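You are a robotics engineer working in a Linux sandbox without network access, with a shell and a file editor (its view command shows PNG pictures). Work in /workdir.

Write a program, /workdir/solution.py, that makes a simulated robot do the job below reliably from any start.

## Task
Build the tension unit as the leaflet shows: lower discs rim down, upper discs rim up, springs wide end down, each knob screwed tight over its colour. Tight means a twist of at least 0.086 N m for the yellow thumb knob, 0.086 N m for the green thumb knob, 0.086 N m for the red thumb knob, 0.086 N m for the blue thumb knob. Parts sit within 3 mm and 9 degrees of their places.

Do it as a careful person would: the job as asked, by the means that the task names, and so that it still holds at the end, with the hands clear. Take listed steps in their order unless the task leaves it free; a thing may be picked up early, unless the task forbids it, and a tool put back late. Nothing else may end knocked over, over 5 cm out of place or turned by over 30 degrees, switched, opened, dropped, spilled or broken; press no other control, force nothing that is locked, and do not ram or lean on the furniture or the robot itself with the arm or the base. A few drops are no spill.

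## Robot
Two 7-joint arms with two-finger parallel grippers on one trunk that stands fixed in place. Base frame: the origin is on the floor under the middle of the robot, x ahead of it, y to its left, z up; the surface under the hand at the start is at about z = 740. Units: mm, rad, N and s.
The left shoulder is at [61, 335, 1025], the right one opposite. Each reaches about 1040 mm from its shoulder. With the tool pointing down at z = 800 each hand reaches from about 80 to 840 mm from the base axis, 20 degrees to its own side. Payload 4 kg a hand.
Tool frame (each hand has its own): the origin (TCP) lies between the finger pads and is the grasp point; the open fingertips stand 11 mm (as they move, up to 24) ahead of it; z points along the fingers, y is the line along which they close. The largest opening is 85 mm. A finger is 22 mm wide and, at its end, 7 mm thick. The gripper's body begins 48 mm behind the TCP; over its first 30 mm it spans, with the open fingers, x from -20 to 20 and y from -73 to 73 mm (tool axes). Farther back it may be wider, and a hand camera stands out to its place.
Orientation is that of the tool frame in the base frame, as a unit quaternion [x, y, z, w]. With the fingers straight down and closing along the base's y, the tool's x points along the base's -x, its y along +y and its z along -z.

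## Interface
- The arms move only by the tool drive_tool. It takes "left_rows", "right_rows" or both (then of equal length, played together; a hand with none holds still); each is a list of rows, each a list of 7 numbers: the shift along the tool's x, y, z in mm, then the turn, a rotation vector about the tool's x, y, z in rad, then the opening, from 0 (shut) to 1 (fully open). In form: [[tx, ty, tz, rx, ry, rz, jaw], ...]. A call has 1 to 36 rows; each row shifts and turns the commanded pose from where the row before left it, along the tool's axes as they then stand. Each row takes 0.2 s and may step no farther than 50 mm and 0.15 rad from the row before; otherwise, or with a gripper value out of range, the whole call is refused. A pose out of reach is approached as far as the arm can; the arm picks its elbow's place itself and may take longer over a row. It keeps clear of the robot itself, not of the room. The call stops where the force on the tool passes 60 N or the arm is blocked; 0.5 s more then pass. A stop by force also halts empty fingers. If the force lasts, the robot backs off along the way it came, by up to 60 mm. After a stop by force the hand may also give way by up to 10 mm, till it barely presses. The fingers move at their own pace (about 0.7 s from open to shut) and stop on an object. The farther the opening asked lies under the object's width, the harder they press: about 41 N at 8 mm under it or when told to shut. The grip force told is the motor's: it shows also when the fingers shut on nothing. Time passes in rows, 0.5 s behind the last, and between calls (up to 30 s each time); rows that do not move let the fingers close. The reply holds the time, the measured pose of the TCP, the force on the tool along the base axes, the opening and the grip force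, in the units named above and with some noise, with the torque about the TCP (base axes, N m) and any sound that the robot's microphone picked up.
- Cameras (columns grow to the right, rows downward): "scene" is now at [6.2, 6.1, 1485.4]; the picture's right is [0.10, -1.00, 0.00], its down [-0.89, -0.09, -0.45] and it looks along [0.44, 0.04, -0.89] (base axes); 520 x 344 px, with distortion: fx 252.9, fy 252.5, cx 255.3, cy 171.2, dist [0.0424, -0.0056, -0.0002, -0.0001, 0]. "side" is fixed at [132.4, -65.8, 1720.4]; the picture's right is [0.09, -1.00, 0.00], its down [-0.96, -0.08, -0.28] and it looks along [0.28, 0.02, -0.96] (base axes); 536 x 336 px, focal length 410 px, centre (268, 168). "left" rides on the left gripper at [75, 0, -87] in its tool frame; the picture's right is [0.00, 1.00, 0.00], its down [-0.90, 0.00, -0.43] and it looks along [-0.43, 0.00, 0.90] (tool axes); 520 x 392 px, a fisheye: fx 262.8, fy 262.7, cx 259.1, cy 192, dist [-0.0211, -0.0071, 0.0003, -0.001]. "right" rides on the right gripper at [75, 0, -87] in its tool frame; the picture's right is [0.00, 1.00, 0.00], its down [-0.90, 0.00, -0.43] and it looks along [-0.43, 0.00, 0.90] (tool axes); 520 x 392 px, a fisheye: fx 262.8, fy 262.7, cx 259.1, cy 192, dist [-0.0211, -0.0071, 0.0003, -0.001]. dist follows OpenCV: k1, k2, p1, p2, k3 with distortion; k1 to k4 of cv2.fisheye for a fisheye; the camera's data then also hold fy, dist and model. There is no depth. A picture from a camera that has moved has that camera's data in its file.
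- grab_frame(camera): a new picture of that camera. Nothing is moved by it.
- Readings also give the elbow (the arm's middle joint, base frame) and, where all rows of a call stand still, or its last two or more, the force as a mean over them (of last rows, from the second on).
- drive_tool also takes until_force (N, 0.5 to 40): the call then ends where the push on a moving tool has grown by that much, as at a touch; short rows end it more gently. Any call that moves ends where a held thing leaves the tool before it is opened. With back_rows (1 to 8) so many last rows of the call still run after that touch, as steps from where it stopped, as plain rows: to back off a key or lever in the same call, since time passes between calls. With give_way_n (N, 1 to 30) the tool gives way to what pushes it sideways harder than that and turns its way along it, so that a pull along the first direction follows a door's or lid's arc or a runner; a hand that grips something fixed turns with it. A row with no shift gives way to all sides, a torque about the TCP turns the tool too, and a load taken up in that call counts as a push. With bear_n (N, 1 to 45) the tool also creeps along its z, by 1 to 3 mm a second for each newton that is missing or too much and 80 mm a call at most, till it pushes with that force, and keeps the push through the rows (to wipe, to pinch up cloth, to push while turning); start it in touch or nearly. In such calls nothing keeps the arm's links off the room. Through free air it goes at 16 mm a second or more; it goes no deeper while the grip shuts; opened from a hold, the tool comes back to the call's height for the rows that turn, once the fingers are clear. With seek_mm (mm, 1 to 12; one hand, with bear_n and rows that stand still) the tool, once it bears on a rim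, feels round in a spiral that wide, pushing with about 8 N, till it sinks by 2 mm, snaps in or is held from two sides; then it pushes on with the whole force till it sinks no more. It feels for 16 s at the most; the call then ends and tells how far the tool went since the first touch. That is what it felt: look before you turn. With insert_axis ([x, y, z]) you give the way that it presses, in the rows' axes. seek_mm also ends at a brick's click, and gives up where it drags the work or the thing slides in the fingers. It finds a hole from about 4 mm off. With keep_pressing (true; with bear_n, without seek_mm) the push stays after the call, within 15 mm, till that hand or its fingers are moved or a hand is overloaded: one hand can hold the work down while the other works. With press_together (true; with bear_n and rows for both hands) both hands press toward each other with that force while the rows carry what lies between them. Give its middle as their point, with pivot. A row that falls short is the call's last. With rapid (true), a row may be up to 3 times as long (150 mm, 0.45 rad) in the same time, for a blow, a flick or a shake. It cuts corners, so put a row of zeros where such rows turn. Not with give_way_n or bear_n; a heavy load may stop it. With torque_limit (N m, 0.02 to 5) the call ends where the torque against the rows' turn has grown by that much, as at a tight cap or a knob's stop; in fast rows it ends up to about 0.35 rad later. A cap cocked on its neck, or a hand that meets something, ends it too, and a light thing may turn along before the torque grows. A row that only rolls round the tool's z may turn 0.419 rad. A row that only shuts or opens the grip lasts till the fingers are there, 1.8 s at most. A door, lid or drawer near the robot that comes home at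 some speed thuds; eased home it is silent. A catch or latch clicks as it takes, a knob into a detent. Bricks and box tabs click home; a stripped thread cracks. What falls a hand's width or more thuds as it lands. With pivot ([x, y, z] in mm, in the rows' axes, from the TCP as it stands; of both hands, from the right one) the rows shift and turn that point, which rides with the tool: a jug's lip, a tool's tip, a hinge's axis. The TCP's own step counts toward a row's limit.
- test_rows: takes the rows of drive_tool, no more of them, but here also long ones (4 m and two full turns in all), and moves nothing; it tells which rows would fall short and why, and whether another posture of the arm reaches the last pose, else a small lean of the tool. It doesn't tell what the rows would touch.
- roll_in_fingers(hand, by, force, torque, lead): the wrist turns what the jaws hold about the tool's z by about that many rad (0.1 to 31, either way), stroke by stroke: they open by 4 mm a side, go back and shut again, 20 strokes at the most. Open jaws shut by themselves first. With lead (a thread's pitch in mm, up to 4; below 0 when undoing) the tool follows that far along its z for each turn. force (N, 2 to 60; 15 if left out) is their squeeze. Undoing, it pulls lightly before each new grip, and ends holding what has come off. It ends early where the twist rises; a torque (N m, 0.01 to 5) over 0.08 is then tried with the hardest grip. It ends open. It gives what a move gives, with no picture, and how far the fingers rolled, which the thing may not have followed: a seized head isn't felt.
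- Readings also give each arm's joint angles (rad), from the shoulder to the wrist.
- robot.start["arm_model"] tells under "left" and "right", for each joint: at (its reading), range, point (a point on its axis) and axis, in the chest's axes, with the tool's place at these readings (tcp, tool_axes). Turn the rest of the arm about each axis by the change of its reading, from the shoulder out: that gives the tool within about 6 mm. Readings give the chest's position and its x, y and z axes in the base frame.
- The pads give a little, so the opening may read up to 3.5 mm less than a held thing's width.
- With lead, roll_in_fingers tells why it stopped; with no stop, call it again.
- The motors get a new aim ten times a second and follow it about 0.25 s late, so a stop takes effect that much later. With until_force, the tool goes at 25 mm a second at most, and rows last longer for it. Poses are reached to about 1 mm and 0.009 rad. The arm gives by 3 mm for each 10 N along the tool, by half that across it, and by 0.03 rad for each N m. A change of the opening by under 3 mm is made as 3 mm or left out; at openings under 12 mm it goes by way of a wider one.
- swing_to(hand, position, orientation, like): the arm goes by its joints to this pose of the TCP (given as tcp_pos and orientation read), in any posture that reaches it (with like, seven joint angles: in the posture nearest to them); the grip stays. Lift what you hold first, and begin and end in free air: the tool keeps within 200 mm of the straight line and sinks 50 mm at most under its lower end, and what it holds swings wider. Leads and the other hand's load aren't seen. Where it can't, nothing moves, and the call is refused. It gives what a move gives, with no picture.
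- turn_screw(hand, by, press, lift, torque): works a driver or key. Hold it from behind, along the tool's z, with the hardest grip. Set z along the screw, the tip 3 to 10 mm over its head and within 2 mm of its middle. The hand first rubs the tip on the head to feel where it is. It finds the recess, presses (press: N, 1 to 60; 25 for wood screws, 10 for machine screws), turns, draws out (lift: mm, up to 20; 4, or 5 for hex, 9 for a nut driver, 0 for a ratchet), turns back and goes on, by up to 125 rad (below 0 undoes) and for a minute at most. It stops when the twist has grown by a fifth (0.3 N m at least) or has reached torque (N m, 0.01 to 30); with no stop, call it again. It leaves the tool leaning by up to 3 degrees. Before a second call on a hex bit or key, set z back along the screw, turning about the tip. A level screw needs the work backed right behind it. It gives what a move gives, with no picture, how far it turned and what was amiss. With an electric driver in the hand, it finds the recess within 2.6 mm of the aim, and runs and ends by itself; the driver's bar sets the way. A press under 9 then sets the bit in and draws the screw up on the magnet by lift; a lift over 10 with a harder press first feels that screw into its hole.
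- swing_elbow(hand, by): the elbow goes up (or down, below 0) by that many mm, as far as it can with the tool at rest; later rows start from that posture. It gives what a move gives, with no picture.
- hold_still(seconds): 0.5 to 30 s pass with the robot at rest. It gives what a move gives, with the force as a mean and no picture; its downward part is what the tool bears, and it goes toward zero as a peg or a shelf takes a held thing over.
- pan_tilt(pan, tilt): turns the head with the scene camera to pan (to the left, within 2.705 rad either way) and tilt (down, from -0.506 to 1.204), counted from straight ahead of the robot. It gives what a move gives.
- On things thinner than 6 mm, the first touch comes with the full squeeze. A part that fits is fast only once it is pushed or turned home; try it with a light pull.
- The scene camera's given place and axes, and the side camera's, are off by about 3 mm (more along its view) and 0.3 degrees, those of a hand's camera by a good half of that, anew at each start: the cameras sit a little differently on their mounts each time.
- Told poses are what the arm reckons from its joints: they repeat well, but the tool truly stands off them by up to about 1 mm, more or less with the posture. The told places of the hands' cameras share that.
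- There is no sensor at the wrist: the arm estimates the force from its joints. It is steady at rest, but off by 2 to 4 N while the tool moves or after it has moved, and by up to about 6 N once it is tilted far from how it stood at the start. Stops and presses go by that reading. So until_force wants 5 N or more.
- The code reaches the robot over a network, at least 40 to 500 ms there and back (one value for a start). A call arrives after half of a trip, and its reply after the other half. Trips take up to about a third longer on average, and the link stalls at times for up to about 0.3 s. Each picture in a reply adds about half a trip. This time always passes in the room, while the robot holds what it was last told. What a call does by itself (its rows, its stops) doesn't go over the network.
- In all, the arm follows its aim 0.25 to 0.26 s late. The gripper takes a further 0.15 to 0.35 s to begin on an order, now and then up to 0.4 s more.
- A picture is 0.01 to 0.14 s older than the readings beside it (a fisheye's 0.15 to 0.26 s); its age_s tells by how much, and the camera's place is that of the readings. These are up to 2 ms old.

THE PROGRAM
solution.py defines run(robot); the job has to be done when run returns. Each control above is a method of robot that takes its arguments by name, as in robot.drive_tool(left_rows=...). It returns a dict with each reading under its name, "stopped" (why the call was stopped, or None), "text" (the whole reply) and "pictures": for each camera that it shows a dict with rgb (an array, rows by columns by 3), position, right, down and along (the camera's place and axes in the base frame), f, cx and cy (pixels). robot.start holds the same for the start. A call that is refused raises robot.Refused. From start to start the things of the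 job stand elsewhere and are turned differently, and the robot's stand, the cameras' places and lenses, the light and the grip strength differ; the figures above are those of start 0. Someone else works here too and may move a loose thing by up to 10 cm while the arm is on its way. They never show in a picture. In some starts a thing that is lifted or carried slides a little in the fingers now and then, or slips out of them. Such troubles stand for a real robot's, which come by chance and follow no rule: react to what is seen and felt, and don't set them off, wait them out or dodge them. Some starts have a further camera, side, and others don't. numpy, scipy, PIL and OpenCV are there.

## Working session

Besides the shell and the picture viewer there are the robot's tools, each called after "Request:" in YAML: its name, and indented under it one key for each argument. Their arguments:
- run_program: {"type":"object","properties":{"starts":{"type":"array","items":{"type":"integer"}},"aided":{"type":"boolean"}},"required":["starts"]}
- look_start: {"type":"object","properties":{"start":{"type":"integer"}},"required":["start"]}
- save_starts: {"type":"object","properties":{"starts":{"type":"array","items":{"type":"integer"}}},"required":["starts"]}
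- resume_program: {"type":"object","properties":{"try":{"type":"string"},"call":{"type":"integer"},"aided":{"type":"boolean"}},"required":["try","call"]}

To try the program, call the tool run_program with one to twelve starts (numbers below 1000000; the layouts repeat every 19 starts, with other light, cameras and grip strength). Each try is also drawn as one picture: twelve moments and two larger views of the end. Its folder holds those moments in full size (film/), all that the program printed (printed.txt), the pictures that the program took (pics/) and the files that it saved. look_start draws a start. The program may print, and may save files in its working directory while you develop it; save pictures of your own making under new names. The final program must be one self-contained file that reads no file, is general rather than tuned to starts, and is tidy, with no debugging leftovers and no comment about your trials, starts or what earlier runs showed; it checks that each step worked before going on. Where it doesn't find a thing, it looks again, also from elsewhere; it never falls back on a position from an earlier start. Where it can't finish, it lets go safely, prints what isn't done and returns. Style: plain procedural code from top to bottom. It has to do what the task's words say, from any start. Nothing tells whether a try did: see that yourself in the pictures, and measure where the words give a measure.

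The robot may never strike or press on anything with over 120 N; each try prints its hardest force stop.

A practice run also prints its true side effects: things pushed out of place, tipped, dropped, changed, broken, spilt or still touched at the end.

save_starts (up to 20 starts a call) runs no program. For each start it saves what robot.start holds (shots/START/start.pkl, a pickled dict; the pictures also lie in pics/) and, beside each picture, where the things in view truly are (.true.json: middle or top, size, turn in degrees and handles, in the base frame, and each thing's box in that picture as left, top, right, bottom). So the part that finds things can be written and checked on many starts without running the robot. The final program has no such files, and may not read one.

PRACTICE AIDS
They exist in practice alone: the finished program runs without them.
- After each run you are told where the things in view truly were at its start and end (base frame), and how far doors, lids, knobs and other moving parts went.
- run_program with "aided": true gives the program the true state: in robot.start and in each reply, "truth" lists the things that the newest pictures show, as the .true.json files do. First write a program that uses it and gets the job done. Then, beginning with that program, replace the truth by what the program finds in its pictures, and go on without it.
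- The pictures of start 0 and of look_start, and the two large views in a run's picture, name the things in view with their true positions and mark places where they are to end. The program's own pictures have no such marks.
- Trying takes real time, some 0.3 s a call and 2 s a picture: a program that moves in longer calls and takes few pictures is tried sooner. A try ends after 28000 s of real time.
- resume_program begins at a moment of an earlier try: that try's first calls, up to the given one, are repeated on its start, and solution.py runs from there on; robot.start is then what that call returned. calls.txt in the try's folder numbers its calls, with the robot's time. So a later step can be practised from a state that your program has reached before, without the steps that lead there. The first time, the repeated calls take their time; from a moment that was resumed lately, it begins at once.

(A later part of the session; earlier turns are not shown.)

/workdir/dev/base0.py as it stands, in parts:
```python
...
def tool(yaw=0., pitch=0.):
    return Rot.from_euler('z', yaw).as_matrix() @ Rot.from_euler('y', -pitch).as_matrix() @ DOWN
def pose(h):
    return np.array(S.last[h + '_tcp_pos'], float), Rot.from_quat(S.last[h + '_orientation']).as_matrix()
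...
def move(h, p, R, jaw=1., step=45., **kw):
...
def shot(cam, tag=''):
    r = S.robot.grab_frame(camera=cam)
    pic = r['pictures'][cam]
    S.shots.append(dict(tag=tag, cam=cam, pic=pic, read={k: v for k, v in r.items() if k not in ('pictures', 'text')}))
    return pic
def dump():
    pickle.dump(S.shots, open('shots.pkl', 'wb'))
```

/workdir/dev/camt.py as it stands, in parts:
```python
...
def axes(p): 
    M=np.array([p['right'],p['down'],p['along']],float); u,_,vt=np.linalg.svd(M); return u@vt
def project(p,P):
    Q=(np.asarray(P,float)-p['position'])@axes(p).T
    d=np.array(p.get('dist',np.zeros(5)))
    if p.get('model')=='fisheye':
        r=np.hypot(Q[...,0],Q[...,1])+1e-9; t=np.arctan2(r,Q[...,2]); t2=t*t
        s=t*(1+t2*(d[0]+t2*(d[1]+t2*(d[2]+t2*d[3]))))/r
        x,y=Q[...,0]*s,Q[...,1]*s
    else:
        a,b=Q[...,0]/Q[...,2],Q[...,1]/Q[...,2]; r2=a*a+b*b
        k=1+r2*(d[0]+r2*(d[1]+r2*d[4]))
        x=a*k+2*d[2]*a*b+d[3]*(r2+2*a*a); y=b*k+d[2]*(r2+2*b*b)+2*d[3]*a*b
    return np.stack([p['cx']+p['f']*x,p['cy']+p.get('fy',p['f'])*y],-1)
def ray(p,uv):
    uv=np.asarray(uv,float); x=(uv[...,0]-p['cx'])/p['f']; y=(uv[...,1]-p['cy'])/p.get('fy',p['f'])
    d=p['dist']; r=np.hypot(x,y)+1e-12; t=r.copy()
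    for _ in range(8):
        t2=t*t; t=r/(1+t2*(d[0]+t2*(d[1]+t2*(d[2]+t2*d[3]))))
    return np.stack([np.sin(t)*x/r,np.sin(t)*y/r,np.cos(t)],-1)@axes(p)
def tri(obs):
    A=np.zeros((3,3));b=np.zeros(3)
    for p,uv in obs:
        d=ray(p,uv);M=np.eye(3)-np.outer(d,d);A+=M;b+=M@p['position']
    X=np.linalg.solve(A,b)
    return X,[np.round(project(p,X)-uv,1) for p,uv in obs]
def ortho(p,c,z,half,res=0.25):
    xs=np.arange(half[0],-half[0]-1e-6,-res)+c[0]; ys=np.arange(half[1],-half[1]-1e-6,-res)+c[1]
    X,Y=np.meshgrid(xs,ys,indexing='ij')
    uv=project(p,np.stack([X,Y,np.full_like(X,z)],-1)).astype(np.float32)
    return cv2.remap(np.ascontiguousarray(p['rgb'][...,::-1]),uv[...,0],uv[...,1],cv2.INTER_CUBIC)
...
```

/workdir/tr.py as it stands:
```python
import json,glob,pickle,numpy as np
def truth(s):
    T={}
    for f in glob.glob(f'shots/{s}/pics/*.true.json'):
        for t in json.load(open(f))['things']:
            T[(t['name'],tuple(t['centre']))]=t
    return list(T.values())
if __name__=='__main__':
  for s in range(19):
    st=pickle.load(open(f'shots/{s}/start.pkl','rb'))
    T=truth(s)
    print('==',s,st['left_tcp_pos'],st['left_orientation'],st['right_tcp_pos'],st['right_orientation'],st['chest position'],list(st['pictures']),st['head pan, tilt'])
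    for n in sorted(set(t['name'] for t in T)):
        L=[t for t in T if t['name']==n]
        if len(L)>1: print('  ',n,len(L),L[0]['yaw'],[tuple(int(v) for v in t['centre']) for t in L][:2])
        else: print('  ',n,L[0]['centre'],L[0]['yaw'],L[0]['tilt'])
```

View /workdir/v/a.png

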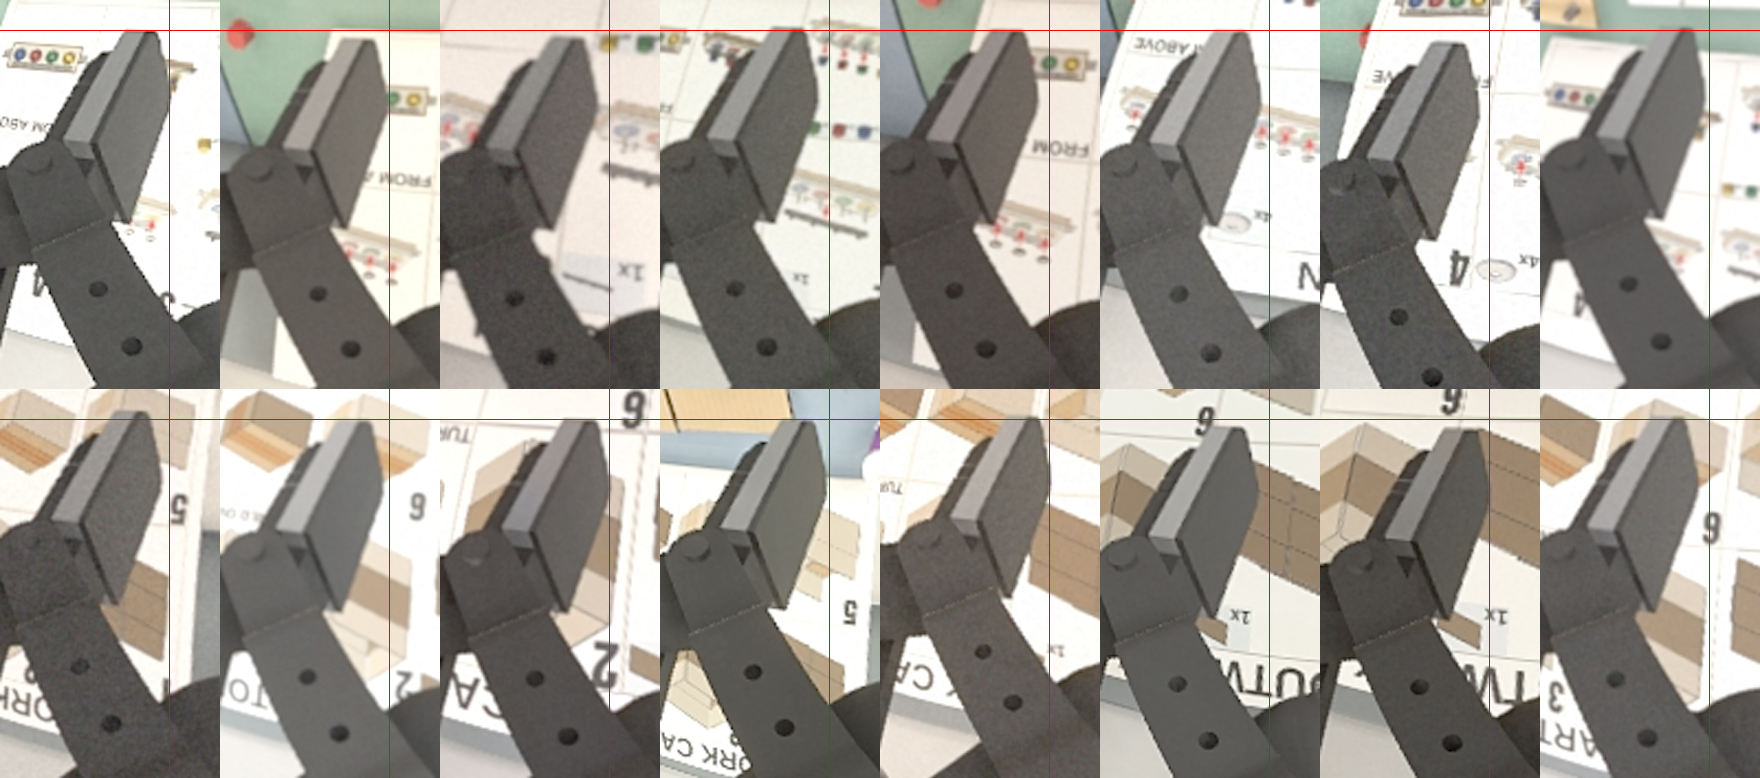

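View /workdir/v/b.png

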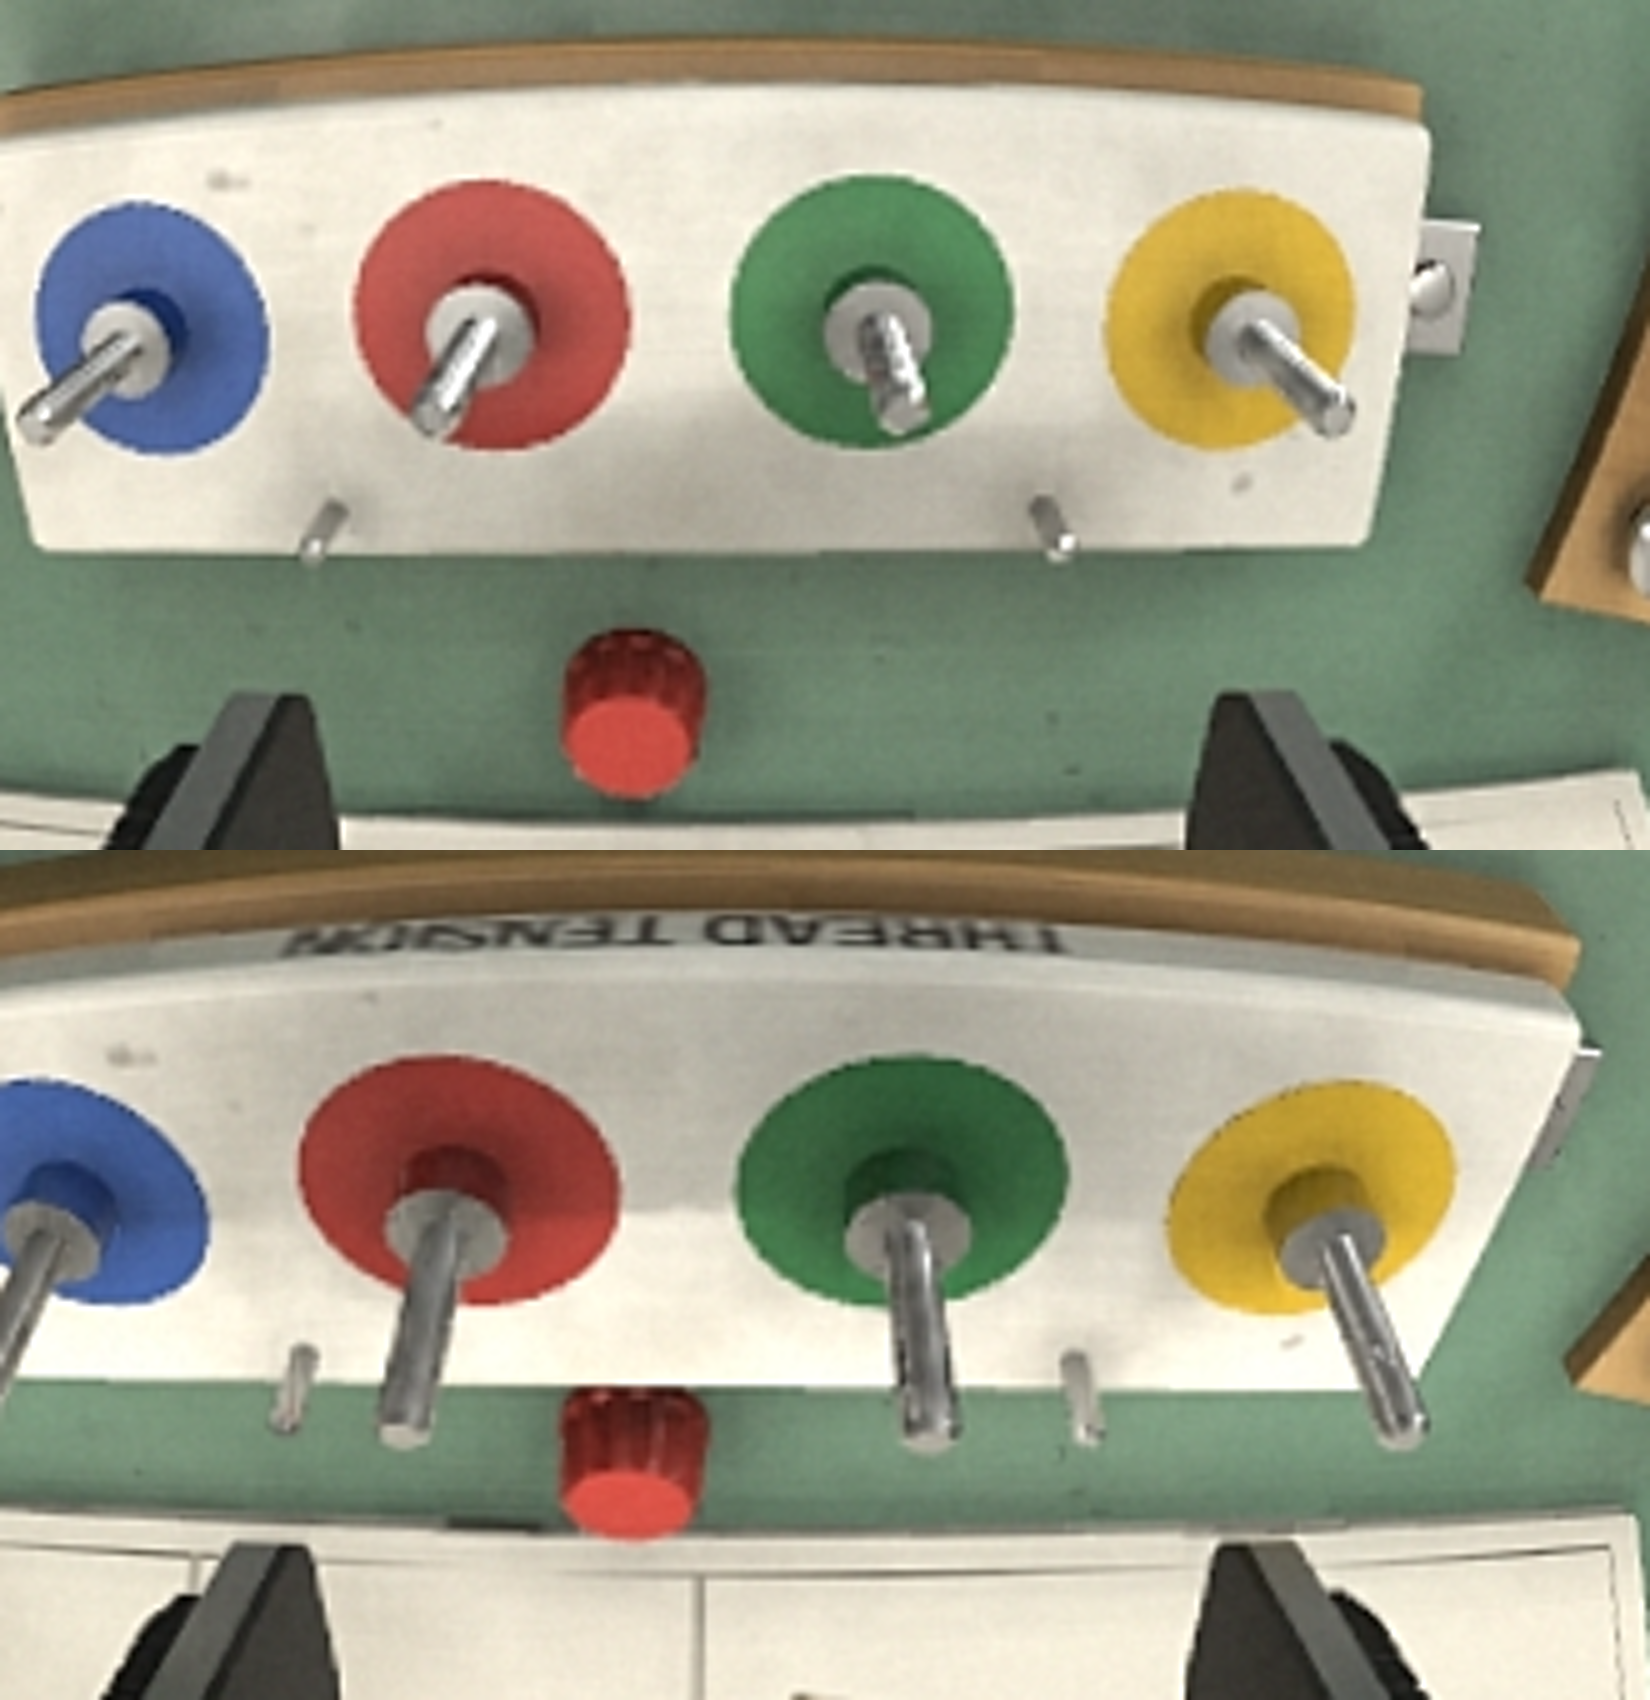

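```bash
cd /workdir; cat > dev/t1.py <<'E'
import sys; sys.path.insert(0,'dev')
from camt import *
np.set_printoptions(suppress=True,precision=2,linewidth=200)
S=pickle.load(open('runs/003_start0/shots.pkl','rb'))
a,b=S[8]['pic'],S[9]['pic']
def u(x,y,k): return np.array([110+(x+.5)/5-.5,90+(y-850*k+.5)/5-.5])
for n,p,q in [('greenc',(872,312),(903,1180)),('redc',(492,314),(460,1180)),('yel',(1230,320),(1311,1196)),('gcollar',(878,332),(908,1238)),('rcollar',(479,334),(446,1236)),('gtop',(903,413),(931,1432)),('rtop',(433,417),(404,1430)),('ytop',(1336,415),(1406,1431)),('pinLfoot',(1044,505),(1075,1360)),('pinLtop',(1062,548),(1091,1433)),('pinRfoot',(334,510),(304,1355)),('pinRtop',(313,552),(285,1424)),('knobtop',(631,745),(630,1505))]:
    print(n,*tri([(a,u(*p,0)),(b,u(*q,1))]))
E
python3 dev/t1.py
```

```text
greenc [518.42  16.85 762.65] [array([-0.5,  0. ]), array([0.6, 0. ])]
redc [518.67 -36.14 763.08] [array([-0.5, -0. ]), array([0.5, 0. ])]
yel [517.7   69.35 763.28] [array([-0.6,  0.1]), array([ 0.7, -0. ])]
gcollar [518.01  16.62 773.19] [array([-0.6,  0. ]), array([0.7, 0. ])]
rcollar [518.37 -36.02 773.26] [array([-0.5, -0.1]), array([0.5, 0. ])]
gtop [518.98  16.99 800.26] [array([-0.5,  0. ]), array([0.6, 0. ])]
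rtop [519.53 -36.15 800.65] [array([-0.3, -0. ]), array([0.4, 0. ])]
ytop [517.74  69.78 801.02] [array([-0.8,  0.2]), array([0.9, 0. ])]
pinLfoot [546.21  43.   766.1 ] [array([-0.9,  0.1]), array([1., 0.])]
pinLtop [547.39  43.46 777.69] [array([-0.7,  0.1]), array([0.8, 0. ])]
pinRfoot [547.99 -62.39 765.55] [array([-0.8, -0.1]), array([0.8, 0. ])]
pinRtop [549.32 -62.68 776.74] [array([-1. , -0.2]), array([1., 0.])]
knobtop [597.4  -20.14 754.43] [array([-1. , -0.1]), array([1.1, 0. ])]
```

```bash
cd /workdir; cat > dev/e2.py <<'E'
def still(h,n=2,jaw=1.):
    S.last=S.robot.drive_tool(**{h+'_rows':[[0,0,0,0,0,0,jaw]]*n})
    p,R=pose(h); print('  still',p,S.last[h+'_orientation'],S.last['t'],S.last[h+'_wrist_force'],S.last[h+'_opening'])
def hold(h,s=0.5):
    S.last=S.robot.hold_still(seconds=s)
    p,R=pose(h); print('  hold',p,S.last[h+'_orientation'],S.last['t'],S.last[h+'_wrist_force'],S.last[h+'_opening'])
def rel(h,rows,**kw):
    S.last=S.robot.drive_tool(**{h+'_rows':rows},**kw)
    p,R=pose(h); print('  rel',rows[0],len(rows),p,S.last[h+'_orientation'],S.last['t'],S.last[h+'_wrist_force'],S.last[h+'_opening'],S.last['stopped'])
def run(robot):
    S.robot=robot; S.last=robot.start
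    np.set_printoptions(suppress=True)
    c=np.array([517,-10,766.])
    move('right',[400,-420,1050],tool())
    for h in ('left','right'):
        move(h,c+[0,0,150],tool())
        for (dx,dy,dz,yaw,pitch) in [(15,0,80,0,0),(15,50,60,0,0),(15,-50,60,0,0),(-20,0,60,0,0),(40,0,130,0,0),(15,0,80,.7,0),(0,15,80,1.4,0),(15,0,80,-.7,0),(0,-15,80,-1.4,0),(0,0,70,0,.4),(15,0,80,0,0)]:
            move(h,c+[dx,dy,dz],tool(yaw,pitch)); hold(h); shot(h,'cal')
        tgt=c+[0,20,70]
        move(h,tgt,tool()); hold(h); hold(h,2); still(h); still(h)
        for k in range(4):
            move(h,tgt,tool())
        for k in range(4): rel(h,[[0.2,0,0,0,0,0,1]])
        for k in range(4): rel(h,[[0,-0.2,0,0,0,0,1]])
        for k in range(3): rel(h,[[0,1,0,0,0,0,1]])
        for k in range(3): rel(h,[[0,0,1,0,0,0,1]])
        for k in range(3): rel(h,[[0,0,0,0,0,0.005,1]])
        for j in (0.4,0.28,0.15,0):
            still(h,5,j); shot(h,'jaw')
        still(h,5,1)
        move(h,c+[0,0,150],tool())
        if h=='left': move(h,[400,400,1000],tool())
    dump()
E
cat dev/base0.py dev/e2.py > solution.py
```

```text
(no output)
```

Request:
run_program:
  starts: [0]
  aided: true

```text
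start 0: the program ran to its end; ended at 161 s after 142 calls; force stops 0; side effects: none; picture: runs/004_start0/film.png
truly, at the start (base frame, mm): eyelet bar middle [335.0, 173.0, 750.0], turned -81.0 degrees; tension disc middle [406.0, 208.0, 758.0], turned 78.0 degrees; tension disc middle [416.0, 257.0, 761.0], turned 78.0 degrees; tension spring middle [392.0, -196.0, 757.0], turned -87.0 degrees; tension disc middle [457.0, 198.0, 758.0], turned 78.0 degrees; tension disc middle [467.0, 246.0, 761.0], turned 78.0 degrees; tension spring middle [444.0, -194.0, 757.0], turned -87.0 degrees; tension disc middle [508.0, 187.0, 758.0], turned 78.0 degrees; tension disc middle [518.0, 236.0, 761.0], turned 78.0 degrees; tension spring middle [496.0, -191.0, 757.0], turned -87.0 degrees; tension disc middle [559.0, 177.0, 758.0], turned 78.0 degrees; tension disc middle [569.0, 226.0, 761.0], turned 78.0 degrees; tension spring middle [548.0, -189.0, 757.0], turned -87.0 degrees; yellow thumb knob middle [498.0, -241.0, 757.0], turned -87.0 degrees; green thumb knob middle [440.0, -83.0, 749.0], turned -175.0 degrees; red thumb knob middle [595.0, -21.0, 749.0], turned -179.0 degrees
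truly, at the end (base frame, mm): eyelet bar middle [335.0, 173.0, 750.0], turned -81.0 degrees; tension disc middle [406.0, 208.0, 758.0], turned 78.0 degrees; tension disc middle [416.0, 257.0, 761.0], turned 78.0 degrees; tension spring middle [392.0, -196.0, 757.0], turned -87.0 degrees; tension disc middle [457.0, 198.0, 758.0], turned 78.0 degrees; tension disc middle [467.0, 246.0, 761.0], turned 78.0 degrees; tension spring middle [444.0, -194.0, 757.0], turned -87.0 degrees; tension disc middle [508.0, 187.0, 758.0], turned 78.0 degrees; tension disc middle [518.0, 236.0, 761.0], turned 78.0 degrees; tension spring middle [496.0, -191.0, 757.0], turned -87.0 degrees; tension disc middle [559.0, 177.0, 758.0], turned 78.0 degrees; tension disc middle [569.0, 226.0, 761.0], turned 78.0 degrees; tension spring middle [548.0, -189.0, 757.0], turned -87.0 degrees; yellow thumb knob middle [498.0, -241.0, 757.0], turned -87.0 degrees; green thumb knob middle [440.0, -83.0, 749.0], turned -175.0 degrees; red thumb knob middle [595.0, -21.0, 749.0], turned -179.0 degrees
-1.5, 1.4] op 85.1
  rel [0.2, 0, 0, 0, 0, 0, 1] 1 [517.5  10.4 836.2] [-0.001, 1.0, 0.002, 0.001] 133.4 [-1.3, -2.1, 1.7] 85.1 None
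  rel [0.2, 0, 0, 0, 0, 0, 1] 1 [516.8  10.4 836.1] [-0.001, 1.0, 0.002, 0.0] 134.3 [-1.0, -1.6, 0.9] 85.1 None
  rel [0.2, 0, 0, 0, 0, 0, 1] 1 [517.   10.4 836.2] [-0.001, 1.0, 0.002, 0.001] 135.2 [-1.8, -0.8, 0.7] 85.1 None
  rel [0.2, 0, 0, 0, 0, 0, 1] 1 [516.9  10.4 836.1] [-0.001, 1.0, 0.002, 0.001] 136.0 [-1.9, -0.8, 0.7] 85.1 None
  rel [0, -0.2, 0, 0, 0, 0, 1] 1 [516.9  10.4 836.1] [-0.001, 1.0, 0.002, 0.001] 136.9 [-1.9, -0.9, 0.7] 85.1 None
  rel [0, -0.2, 0, 0, 0, 0, 1] 1 [516.9  10.5 836.1] [-0.001, 1.0, 0.002, 0.001] 137.8 [-1.9, -0.7, 0.8] 85.1 None
  rel [0, -0.2, 0, 0, 0, 0, 1] 1 [516.9  10.4 836.1] [-0.001, 1.0, 0.002, 0.001] 138.6 [-1.9, -0.8, 0.7] 85.1 None
  rel [0, -0.2, 0, 0, 0, 0, 1] 1 [517.    9.4 836.3] [-0.001, 1.0, 0.002, 0.001] 139.5 [-1.8, -2.2, 0.3] 85.1 None
  rel [0, 1, 0, 0, 0, 0, 1] 1 [516.9  10.5 836.2] [-0.001, 1.0, 0.002, 0.001] 140.4 [-2.7, -0.7, 0.1] 85.1 None
  rel [0, 1, 0, 0, 0, 0, 1] 1 [516.8  11.7 836.1] [-0.001, 1.0, 0.002, 0.001] 141.2 [-0.9, -1.5, -1.1] 85.1 None
  rel [0, 1, 0, 0, 0, 0, 1] 1 [516.7  12.4 836.4] [-0.001, 1.0, 0.002, 0.001] 142.1 [-0.7, -2.7, -1.1] 85.1 None
  rel [0, 0, 1, 0, 0, 0, 1] 1 [516.9  12.4 835.1] [-0.001, 1.0, 0.002, 0.001] 143.0 [-0.4, -1.3, -0.4] 85.1 None
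  rel [0, 0, 1, 0, 0, 0, 1] 1 [516.9  12.3 834. ] [-0.001, 1.0, 0.002, 0.001] 143.8 [-0.8, -1.6, -0.7] 85.1 None
  rel [0, 0, 1, 0, 0, 0, 1] 1 [516.6  12.5 833. ] [-0.001, 1.0, 0.002, 0.001] 144.7 [-0.2, -0.5, 0.2] 85.1 None
  rel [0, 0, 0, 0, 0, 0.005, 1] 1 [516.5  12.5 832.9] [0.004, 1.0, 0.002, 0.0] 145.6 [-0.3, -1.1, -0.1] 85.1 None
  rel [0, 0, 0, 0, 0, 0.005, 1] 1 [516.6  12.5 833.2] [0.003, 1.0, 0.002, 0.001] 146.4 [-0.1, -1.1, 0.0] 85.1 None
  rel [0, 0, 0, 0, 0, 0.005, 1] 1 [516.5  12.5 833. ] [0.008, 1.0, 0.002, 0.001] 147.3 [1.6, -2.1, 0.1] 85.1 None
  still [516.6  12.5 833.2] [0.008, 1.0, 0.002, 0.001] 149.6 [1.6, -1.9, -0.1] 34.4
  still [516.6  12.5 833.2] [0.008, 1.0, 0.002, 0.001] 151.9 [1.6, -1.9, -0.1] 23.6
  still [516.6  12.5 833.2] [0.008, 1.0, 0.002, 0.001] 154.3 [1.6, -2.0, 0.0] 12.3
  still [516.6  12.5 833.2] [0.008, 1.0, 0.002, 0.001] 156.6 [1.6, -2.1, 0.0] 0.0
  still [516.6  12.5 833.2] [0.008, 1.0, 0.002, 0.001] 159.3 [1.6, -1.9, 0.0] 85.1
move right [517. -10. 916.] -> [517.4 -10.  916.3] err [0.4 0.  0.3] [0.004 0.004 0.   ] None t 160.6 [] F [0.4, -1.5, 0.9] op 85.1
```

```bash
cd /workdir; sed -n 2,60p runs/004_start0/printed.txt | cut -c1-190
```

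```text
move left [517. -10. 916.] -> [518.  -10.3 916.7] err [ 1.  -0.3  0.7] [0. 0. 0.] None t 4.6 [] F [0.8, 0.9, 0.4] op 85.1
move left [532. -10. 846.] -> [531.8 -10.6 846.2] err [-0.2 -0.6  0.2] [0. 0. 0.] None t 6.4 [] F [1.4, 3.1, -0.8] op 85.1
  hold [531.6 -10.4 845.2] [0.0, 1.0, 0.0, 0.0] 7.6 [1.3, 3.0, -0.3] 85.1
move left [532.  40. 826.] -> [531.7  40.1 826.7] err [-0.3  0.1  0.7] [-0.004  0.     0.   ] None t 8.9 [] F [0.2, -0.3, -0.3] op 85.1
  hold [531.7  40.  826.7] [0.0, 1.0, 0.0, 0.0] 10.1 [0.4, -0.1, -1.1] 85.1
move left [532. -60. 826.] -> [531.8 -59.1 825.2] err [-0.2  0.9 -0.8] [0.004 0.    0.002] None t 11.6 [] F [1.5, 1.1, -0.1] op 85.1
  hold [531.6 -59.6 825.6] [0.0, 1.0, 0.0, 0.0] 12.8 [1.1, 1.0, 0.1] 85.1
move left [497. -10. 826.] -> [497.5 -10.  826.1] err [0.5 0.  0.1] [-0.002 -0.004  0.   ] None t 14.1 [] F [0.2, 0.5, 1.0] op 85.1
  hold [497.5 -10.  826.1] [0.0, 1.0, 0.0, 0.0] 15.3 [0.5, 0.1, 1.5] 85.1
move left [557. -10. 896.] -> [556.5  -9.9 895.2] err [-0.5  0.1 -0.8] [-0.002  0.002  0.   ] None t 16.8 [] F [2.5, 0.8, 0.2] op 85.1
  hold [556.5  -9.9 895.5] [0.0, 1.0, 0.0, 0.0] 18.0 [2.7, 0.8, 0.5] 85.1
move left [532. -10. 846.] -> [532.5 -10.3 846.9] err [ 0.5 -0.3  0.9] [0.     0.     0.0042] None t 19.9 [] F [2.2, -0.2, 0.1] op 85.1
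  hold [532.8 -10.6 846.6] [-0.344, 0.939, 0.001, 0.0] 21.1 [2.9, 0.1, 0.5] 85.1
move left [517.   5. 846.] -> [516.9   4.4 846.2] err [-0.1 -0.6  0.2] [-0.0028  0.0002  0.0023] None t 23.0 [] F [1.3, -1.0, -0.3] op 85.1
  hold [516.4   4.9 845.7] [-0.644, 0.765, -0.001, 0.0] 24.2 [1.5, 0.9, 0.4] 85.1
move left [532. -10. 846.] -> [531.5 -10.  846.2] err [-0.5  0.   0.2] [ 0.      0.     -0.0049] None t 28.1 [] F [2.6, 0.4, 1.0] op 85.1
  hold [531.5  -9.9 846.4] [0.344, 0.939, 0.001, 0.0] 29.2 [2.5, 0.4, 1.0] 85.1
move left [517. -25. 846.] -> [518.6 -23.2 845.5] err [ 1.6  1.8 -0.5] [-0.0031  0.0026  0.0546] None t 31.8 [] F [0.8, 1.7, -0.6] op 85.1
  hold [518.3 -23.4 845.7] [0.623, 0.782, -0.001, 0.0] 33.0 [0.8, 1.7, -0.4] 85.1
move left [517. -10. 836.] -> [517.8 -10.2 836.2] err [ 0.8 -0.2  0.2] [-0.0024  0.0013  0.0016] None t 36.0 [] F [1.7, 0.1, 1.2] op 85.1
  hold [517.6 -10.  835.8] [0.0, 0.98, 0.0, 0.198] 37.2 [1.7, 0.2, 1.1] 85.1
move left [532. -10. 846.] -> [531.6  -9.4 846.3] err [-0.4  0.6  0.3] [ 0.     0.002 -0.002] None t 38.7 [] F [1.9, -0.8, 0.3] op 85.1
  hold [531.4  -9.6 846.1] [0.001, 1.0, 0.0, 0.001] 39.9 [1.7, -0.8, 0.1] 85.1
move left [517.  10. 836.] -> [516.8   9.3 836.2] err [-0.2 -0.7  0.2] [-0.002 -0.004 -0.002] None t 41.0 [] F [1.7, 1.2, 0.8] op 85.1
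  hold [517.    9.3 836.1] [0.001, 1.0, 0.0, 0.0] 42.2 [1.8, 0.8, 0.3] 85.1
  hold [517.    9.3 836.1] [0.001, 1.0, 0.0, 0.001] 44.9 [1.9, 0.8, 0.3] 85.1
  still [517.    9.3 836.1] [0.001, 1.0, 0.0, 0.001] 46.0 [1.9, 0.8, 0.3] 85.1
  still [517.    9.3 836.1] [0.001, 1.0, 0.0, 0.001] 47.0 [1.9, 0.8, 0.2] 85.1
move left [517.  10. 836.] -> [517.   10.4 835.9] err [ 0.   0.4 -0.1] [ 0.    -0.002 -0.002] None t 47.9 [] F [1.3, 0.3, -0.4] op 85.1
move left [517.  10. 836.] -> [517.   10.3 835.9] err [ 0.   0.3 -0.1] [0.    0.    0.008] None t 48.8 [] F [1.1, -0.3, -0.4] op 85.1
move left [517.  10. 836.] -> [517.2   9.3 836.3] err [ 0.2 -0.7  0.3] [ 0.     0.006 -0.002] None t 49.6 [] F [1.5, -0.5, -1.4] op 85.1
move left [517.  10. 836.] -> [517.2  10.5 835.8] err [ 0.2  0.5 -0.2] [ 0.    -0.002 -0.002] None t 50.5 [] F [1.4, -0.1, -1.8] op 85.1
  rel [0.2, 0, 0, 0, 0, 0, 1] 1 [516.9  10.3 835.7] [0.001, 1.0, 0.0, 0.001] 51.4 [1.4, -0.1, -1.7] 85.1 None
  rel [0.2, 0, 0, 0, 0, 0, 1] 1 [517.   10.3 835.7] [0.001, 1.0, 0.0, 0.001] 52.2 [1.4, -0.1, -1.8] 85.1 None
  rel [0.2, 0, 0, 0, 0, 0, 1] 1 [515.8  10.3 835.8] [0.001, 1.0, 0.0, 0.001] 53.1 [1.8, -0.3, -2.0] 85.1 None
  rel [0.2, 0, 0, 0, 0, 0, 1] 1 [515.9  10.3 835.9] [0.001, 1.0, 0.0, 0.001] 54.0 [1.7, -0.3, -1.9] 85.1 None
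  rel [0, -0.2, 0, 0, 0, 0, 1] 1 [515.9  10.3 835.8] [0.001, 1.0, 0.0, 0.001] 54.9 [1.7, -0.3, -1.9] 85.1 None
  rel [0, -0.2, 0, 0, 0, 0, 1] 1 [515.8  10.3 835.8] [0.001, 1.0, 0.0, 0.001] 55.7 [1.8, -0.3, -2.0] 85.1 None
  rel [0, -0.2, 0, 0, 0, 0, 1] 1 [515.8  10.3 835.8] [0.001, 1.0, 0.0, 0.001] 56.6 [1.8, -0.4, -2.0] 85.1 None
  rel [0, -0.2, 0, 0, 0, 0, 1] 1 [516.1   9.1 835.7] [0.001, 1.0, 0.0, 0.0] 57.5 [1.8, -0.1, -1.7] 85.1 None
  rel [0, 1, 0, 0, 0, 0, 1] 1 [515.8  10.3 835.9] [0.001, 1.0, 0.0, 0.001] 58.4 [0.7, -0.2, -1.7] 85.1 None
  rel [0, 1, 0, 0, 0, 0, 1] 1 [516.   11.1 835.8] [0.001, 1.0, 0.0, 0.001] 59.2 [1.1, -0.4, -1.2] 85.1 None
  rel [0, 1, 0, 0, 0, 0, 1] 1 [516.   12.3 835.5] [0.001, 1.0, 0.0, 0.001] 60.1 [1.1, -0.1, -0.9] 85.1 None
  rel [0, 0, 1, 0, 0, 0, 1] 1 [515.8  12.4 835. ] [0.001, 1.0, 0.0, 0.001] 61.0 [1.1, -0.3, -0.7] 85.1 None
  rel [0, 0, 1, 0, 0, 0, 1] 1 [515.9  12.4 833.8] [0.001, 1.0, 0.0, 0.001] 61.8 [1.0, -0.6, -0.6] 85.1 None
  rel [0, 0, 1, 0, 0, 0, 1] 1 [515.7  12.2 832.7] [0.001, 1.0, 0.0, 0.001] 62.7 [0.3, 0.2, -0.8] 85.1 None
  rel [0, 0, 0, 0, 0, 0.005, 1] 1 [515.7  12.1 832.7] [0.001, 1.0, 0.0, 0.001] 63.6 [0.3, 0.1, -0.7] 85.1 None
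  rel [0, 0, 0, 0, 0, 0.005, 1] 1 [515.7  12.2 832.8] [0.005, 1.0, 0.0, 0.001] 64.5 [0.1, 0.2, -0.1] 85.1 None
  rel [0, 0, 0, 0, 0, 0.005, 1] 1 [515.7  12.2 832.8] [0.005, 1.0, 0.0, 0.001] 65.3 [0.0, 0.2, -0.1] 85.1 None
  still [515.7  12.2 832.8] [0.009, 1.0, 0.0, 0.0] 67.6 [0.8, -0.2, 0.0] 34.4
  still [515.7  12.2 832.8] [0.009, 1.0, 0.0, 0.0] 69.9 [0.7, -0.2, -0.1] 23.6
  still [515.7  12.2 832.8] [0.009, 1.0, 0.0, 0.0] 72.3 [0.7, -0.2, -0.1] 12.3
  still [515.7  12.2 832.8] [0.009, 1.0, 0.0, 0.0] 74.6 [0.7, -0.2, -0.1] 0.0
  still [515.7  12.2 832.8] [0.009, 1.0, 0.0, 0.0] 77.5 [0.7, -0.1, 0.0] 84.7
move left [517. -10. 916.] -> [517.3  -9.9 916.6] err [0.3 0.1 0.6] [ 0.002 -0.002  0.006] None t 78.6 [] F [0.9, 0.4, -0.9] op 84.7
move left [ 400  400 1000] -> [401.9 400.6 998.1] err [ 1.9  0.6 -1.9] [-0.006  0.002 -0.006] None t 82.0 [] F [0.7, 0.6, 0.9] op 84.7
move right [517. -10. 916.] -> [516.4 -11.8 914.9] err [-0.6 -1.8 -1.1] [ 0.    -0.002  0.   ] None t 85.4 [] F [-1.3, -1.6, 0.1] op 85.1
move right [532. -10. 846.] -> [531.   -9.3 845.5] err [-1.   0.7 -0.5] [0.    0.004 0.   ] None t 86.5 [] F [-1.5, -0.9, 1.3] op 85.1
  hold [531.1  -9.8 846. ] [0.0, 1.0, 0.001, -0.002] 87.7 [-0.8, -0.7, 1.6] 85.1
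```

```bash
cd /workdir; cat > dev/t2.py <<'E'
import sys; sys.path.insert(0,'dev')
from camt import *
from scipy.optimize import least_squares
from scipy.ndimage import map_coordinates, gaussian_filter1d
np.set_printoptions(suppress=True,precision=2,linewidth=200)
S=pickle.load(open('runs/004_start0/shots.pkl','rb'))
def centres(b,pitch=52.):
    e=np.array([-np.sin(b[3]),np.cos(b[3]),0]); return np.array([b[:3]+e*pitch*(1.5-i) for i in range(4)])
def corr(p,x):
    q=dict(p); A=axes(p); q['position']=p['position']+A.T@x[:3]; A2=Rot.from_rotvec(x[3:6]).as_matrix()@A
    q['right'],q['down'],q['along']=A2; return q
def edges(p,C,r0,span):
    rgb=p['rgb'].astype(float); out=[]
    ang=np.linspace(0,2*np.pi,90,endpoint=False); rr=np.arange(-span,span+.01,.2)+r0
    for i,c in enumerate(C):
        P=c+np.stack([np.outer(np.cos(ang),rr),np.outer(np.sin(ang),rr),np.zeros((90,len(rr)))],-1)
        uv=project(p,P)
        V=np.stack([map_coordinates(rgb[...,k],[uv[...,1],uv[...,0]],order=1) for k in range(3)],-1)
        ch=V[...,[2,0,1,0][i]]
        a=V[:,:4].mean(1); b=V[:,-4:].mean(1)
        sa=(a.max(1)-a.min(1))/(a.max(1)+1); sb=(b.max(1)-b.min(1))/(b.max(1)+1)
        ok=(sa>.4)&(sb<.25)&(b.min(1)>110)
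        g=gaussian_filter1d(ch,2,axis=1,order=1); k=g[:,1:-1].argmax(1)+1; j=np.arange(90)
        off=0.5*(g[j,k-1]-g[j,k+1])/(g[j,k-1]-2*g[j,k]+g[j,k+1]-1e-9)
        r=rr[k]+.2*np.clip(off,-1,1)
        Q=c+np.stack([np.cos(ang)*r,np.sin(ang)*r,0*r],-1)
        out+= [(i,*w) for w in project(p,Q)[ok]]
    return np.array(out)
def res1(p,E,b,pitch,rad):
    d=ray(p,E[:,1:]); t=(b[2]-p['position'][2])/d[:,2]; X=p['position']+d*t[:,None]
    return np.linalg.norm((X-centres(b,pitch)[E[:,0].astype(int)])[:,:2],axis=1)-rad
for h in ('left','right'):
    P=[s['pic'] for s in S if s['cam']==h and s['tag']=='cal']
    x=np.r_[517,-10,766,0,52,19,np.zeros(6)]
    for span in (4,2.5,2):
        E=[edges(corr(p,x[6:]),centres(x[:4],x[4]),x[5],span) for p in P]
        f=lambda x: np.concatenate([res1(corr(p,x[6:]),e,x[:4],x[4],x[5]) for p,e in zip(P,E)])
        r=least_squares(f,x,loss='soft_l1',f_scale=.2,x_scale=np.r_[1,1,1,.01,1,1,1,1,1,.01,.01,.01]); x=r.x
        print(h,x[:3],np.degrees(x[3]),x[4:9],np.degrees(x[9:]),np.median(abs(r.fun)),[len(e) for e in E])
    A=axes(P[0]); print('offset world',A.T@x[6:9])
    for p,e in zip(P,E):
        q=corr(p,x[6:]); r=least_squares(lambda b:res1(q,e,b,x[4],x[5]),x[:4],loss='soft_l1',f_scale=.2)
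        print('   ',r.x[:3]-x[:3],np.degrees(r.x[3]-x[3]).round(2),np.median(abs(r.fun)).round(3))
E
python3 dev/t2.py
```

```text
left [517.62 -10.72 768.09] 0.06973674121068955 [51.91 19.38 -1.97 -0.13 -0.22] [ 0.28 -0.11 -0.15] 0.12074991852991168 [265, 264, 280, 285, 212, 247, 216, 255, 293, 306, 323]
left [517.62 -10.72 768.08] 0.06797622056001432 [51.9  19.39 -1.93 -0.13 -0.18] [ 0.27 -0.1  -0.15] 0.11968946857368579 [279, 275, 291, 292, 214, 265, 229, 281, 300, 334, 325]
left [517.63 -10.72 768.09] 0.07339734355619253 [51.9  19.39 -1.89 -0.13 -0.18] [ 0.28 -0.09 -0.14] 0.12022135282866309 [279, 274, 287, 288, 197, 253, 218, 278, 282, 332, 316]
offset world [-0.19 -1.89  0.11]
    [ 0.16 -0.11 -0.07] 0.0 0.083
    [-0.   -0.06 -0.06] -0.02 0.082
    [-0.07 -0.07  0.3 ] 0.03 0.077
    [-0.13  0.03 -0.05] 0.03 0.087
    [-0.15 -0.31 -0.16] -0.04 0.16
    [ 0.1  -0.12 -0.03] -0.01 0.08
    [-0.03  0.12 -0.22] -0.03 0.074
    [-0.09 -0.04  0.3 ] -0.03 0.068
    [-0.02  0.06  0.26] -0.04 0.07
    [ 0.23  0.1  -0.27] 0.09 0.079
    [ 0.06  0.35 -0.12] -0.02 0.08
right [517.07  -9.99 767.86] 0.12115059683857372 [52.02 19.38 -0.12  2.8  -0.48] [ 0.08 -0.17 -0.29] 0.1095391685685918 [249, 264, 237, 230, 203, 216, 250, 244, 250, 296, 250]
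right [517.08  -9.99 767.91] 0.11536778027128548 [52.02 19.38 -0.11  2.84 -0.53] [ 0.08 -0.16 -0.3 ] 0.10663508816323564 [253, 278, 254, 255, 204, 228, 265, 260, 260, 310, 261]
right [517.09 -10.   767.92] 0.12018591259245455 [52.01 19.39 -0.09  2.87 -0.51] [ 0.07 -0.16 -0.29] 0.10683297487865673 [228, 255, 250, 240, 176, 215, 264, 251, 236, 294, 258]
offset world [ 2.38 -0.08  1.69]
    [0.01 0.08 0.19] 0.02 0.068
    [ 0.03 -0.02 -0.15] 0.02 0.071
    [-0.16 -0.07  0.04] 0.03 0.06
    [-0.01  0.01  0.04] 0.02 0.073
    [-0.1  -0.2   0.13] 0.01 0.094
    [ 0.15  0.13 -0.27] 0.04 0.056
    [ 0.15 -0.07 -0.28] -0.06 0.075
    [-0.05 -0.13  0.11] -0.08 0.065
    [-0.02 -0.07  0.02] -0.06 0.059
    [-0.21  0.44  0.24] 0.02 0.074
    [-0.03  0.02  0.12] -0.01 0.082
```

```bash
cd /workdir; cat > dev/t3.py <<'E'
import sys; sys.path.insert(0,'dev'); sys.path.insert(0,'.')
from camt import *
from tr import truth
np.set_printoptions(suppress=True,precision=0,linewidth=200)
def ringk(a,b,res):
    n=int(b/res)+1; y,x=np.mgrid[-n:n+1,-n:n+1]*res; r=np.hypot(x,y); k=((r>=a)&(r<=b)).astype(np.float32); return k/k.sum()
def findbase(p):
    res=2.; c=(550,120); half=(300,400)
    im=ortho(p,c,768,half,res).astype(np.float32)
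    rgb=p['rgb'][...,::-1].reshape(-1,3).astype(float); l=rgb.min(1); w=np.median(rgb[(l>np.percentile(l,88))&(l<=np.percentile(l,97))],0)
    im=im/w.astype(np.float32)
    sat=1-im.min(2)/(im.max(2)+.02); wh=np.clip(im.min(2),0,.8)*(sat<.25)
    sc=cv2.filter2D(np.clip(sat,0,.6),-1,ringk(9,17,res))+cv2.filter2D(wh,-1,ringk(22,29,res))
    best=(-1,)
    for yaw in np.radians(np.arange(-40,41,2)):
        m=None
        for i in range(4):
            d=52*(1.5-i)*np.array([-np.sin(yaw),np.cos(yaw)])/res
            w=cv2.warpAffine(sc,np.float32([[1,0,d[1]],[0,1,d[0]]]),sc.shape[::-1]); m=w if m is None else np.minimum(m,w)
        i,j=np.unravel_index(m.argmax(),m.shape)
        if m[i,j]>best[0]: best=(m[i,j],c[0]+half[0]-i*res,c[1]+half[1]-j*res,np.degrees(yaw))
    return best
B={}
for s in range(19):
    st=pickle.load(open(f'shots/{s}/start.pkl','rb'))
    b=findbase(st['pictures']['left']); B[s]=b[1:]
    y=np.radians(b[3]); e=np.array([-np.sin(y),np.cos(y)]); C=np.array([np.array(b[1:3])+e*52*(1.5-i) for i in range(4)])
    d=lambda P,sy:np.hypot(P[...,0]-60,P[...,1]-sy)
    T=truth(s)
    g=lambda n:np.array([t['centre'] for t in T if n in t['name']])
    print(s,round(float(b[0]),2),np.array(b[1:]),'L',d(C,330),'R',d(C,-330),'bar',d(g('bar'),330),'disc',d(g('disc'),330).min().round(),d(g('disc'),330).max().round(),'spr L/R',d(g('spring'),330).max().round(),d(g('spring'),-330).max().round(),'knob',d(g('knob'),330),d(g('knob'),-330))
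pickle.dump(B,open('dev/bases.pkl','wb'))
E
python3 dev/t3.py
```

```text
0 1.13 [516. -10.   0.] L [526. 554. 585. 619.] R [605. 572. 543. 516.] bar [317.] disc 363.0 522.0 spr L/R 712.0 508.0 knob [720. 561. 640.] [447. 453. 618.]
1 1.13 [520.  88.   0.] L [488. 508. 532. 560.] R [676. 639. 604. 572.] bar [392.] disc 337.0 495.0 spr L/R 672.0 544.0 knob [668. 443. 755.] [477. 438. 599.]
2 1.09 [468.  38.   0.] L [461. 487. 517. 551.] R [604. 567. 532. 501.] bar [375.] disc 297.0 461.0 spr L/R 643.0 470.0 knob [649. 464. 610.] [414. 356. 548.]
3 1.16 [564. 238.   0.] L [504. 508. 518. 532.] R [819. 779. 740. 703.] bar [456.] disc 409.0 570.0 spr L/R 620.0 663.0 knob [600. 414. 711.] [591. 587. 699.]
4 1.14 [514.  90.   0.] L [482. 502. 526. 554.] R [674. 636. 601. 568.] bar [403.] disc 332.0 493.0 spr L/R 647.0 523.0 knob [642. 475. 726.] [454. 427. 566.]
5 1.17 [466.  90.   0.] L [437. 459. 485. 516.] R [643. 603. 566. 531.] bar [242.] disc 289.0 449.0 spr L/R 624.0 491.0 knob [625. 499. 736.] [422. 303. 580.]
6 1.14 [468. 188.   0.] L [413. 424. 441. 464.] R [722. 680. 639. 600.] bar [325.] disc 261.0 419.0 spr L/R 539.0 537.0 knob [414. 226. 698.] [573. 626. 700.]
7 1.15 [564.  40.   0.] L [547. 569. 595. 624.] R [674. 641. 610. 582.] bar [334.] disc 395.0 557.0 spr L/R 733.0 592.0 knob [723. 554. 786.] [526. 483. 568.]
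8 0.86 [850.  90.   0.] L [806. 818. 834. 852.] R [934. 907. 883. 861.] bar [576.] disc 502.0 665.0 spr L/R 827.0 737.0 knob [636. 673. 819.] [698. 522. 779.]
9 1.14 [464. 190.   0.] L [409. 420. 437. 459.] R [722. 679. 638. 599.] bar [491.] disc 287.0 449.0 spr L/R 541.0 529.0 knob [535. 356. 671.] [457. 496. 600.]
10 1.14 [516. 140.   0.] L [470. 485. 505. 529.] R [713. 674. 636. 601.] bar [277.] disc 345.0 504.0 spr L/R 618.0 574.0 knob [500. 520. 640.] [505. 362. 618.]
11 1.15 [464. 142.   0.] L [419. 435. 457. 484.] R [682. 641. 602. 564.] bar [368.] disc 287.0 450.0 spr L/R 576.0 535.0 knob [592. 372. 698.] [449. 417. 598.]
12 1.18 [516.  40.   0.] L [503. 527. 555. 586.] R [639. 604. 571. 541.] bar [280.] disc 340.0 504.0 spr L/R 682.0 521.0 knob [663. 520. 826.] [455. 332. 633.]
13 1.17 [518.  86.   0.] L [487. 507. 532. 560.] R [674. 636. 602. 569.] bar [416.] disc 346.0 505.0 spr L/R 672.0 566.0 knob [649. 454. 621.] [495. 434. 631.]
14 1.2 [468. 140.   0.] L [423. 440. 462. 488.] R [683. 642. 603. 566.] bar [374.] disc 261.0 424.0 spr L/R 577.0 509.0 knob [584. 350. 705.] [431. 441. 591.]
15 1.19 [516. 190.   0.] L [460. 470. 485. 505.] R [752. 711. 672. 635.] bar [281.] disc 341.0 500.0 spr L/R 569.0 575.0 knob [548. 338. 603.] [503. 576. 537.]
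16 1.18 [468. 190.   0.] L [413. 424. 440. 463.] R [724. 682. 641. 602.] bar [316.] disc 314.0 474.0 spr L/R 560.0 566.0 knob [555. 351. 542.] [495. 474. 620.]
17 1.1 [518. 138.   0.] L [472. 487. 507. 532.] R [713. 674. 636. 602.] bar [383.] disc 297.0 459.0 spr L/R 618.0 563.0 knob [610. 368. 739.] [493. 542. 617.]
18 1.16 [516.  88.   0.] L [485. 505. 529. 557.] R [674. 636. 601. 569.] bar [412.] disc 301.0 464.0 spr L/R 649.0 550.0 knob [646. 574. 734.] [482. 326. 625.]
```

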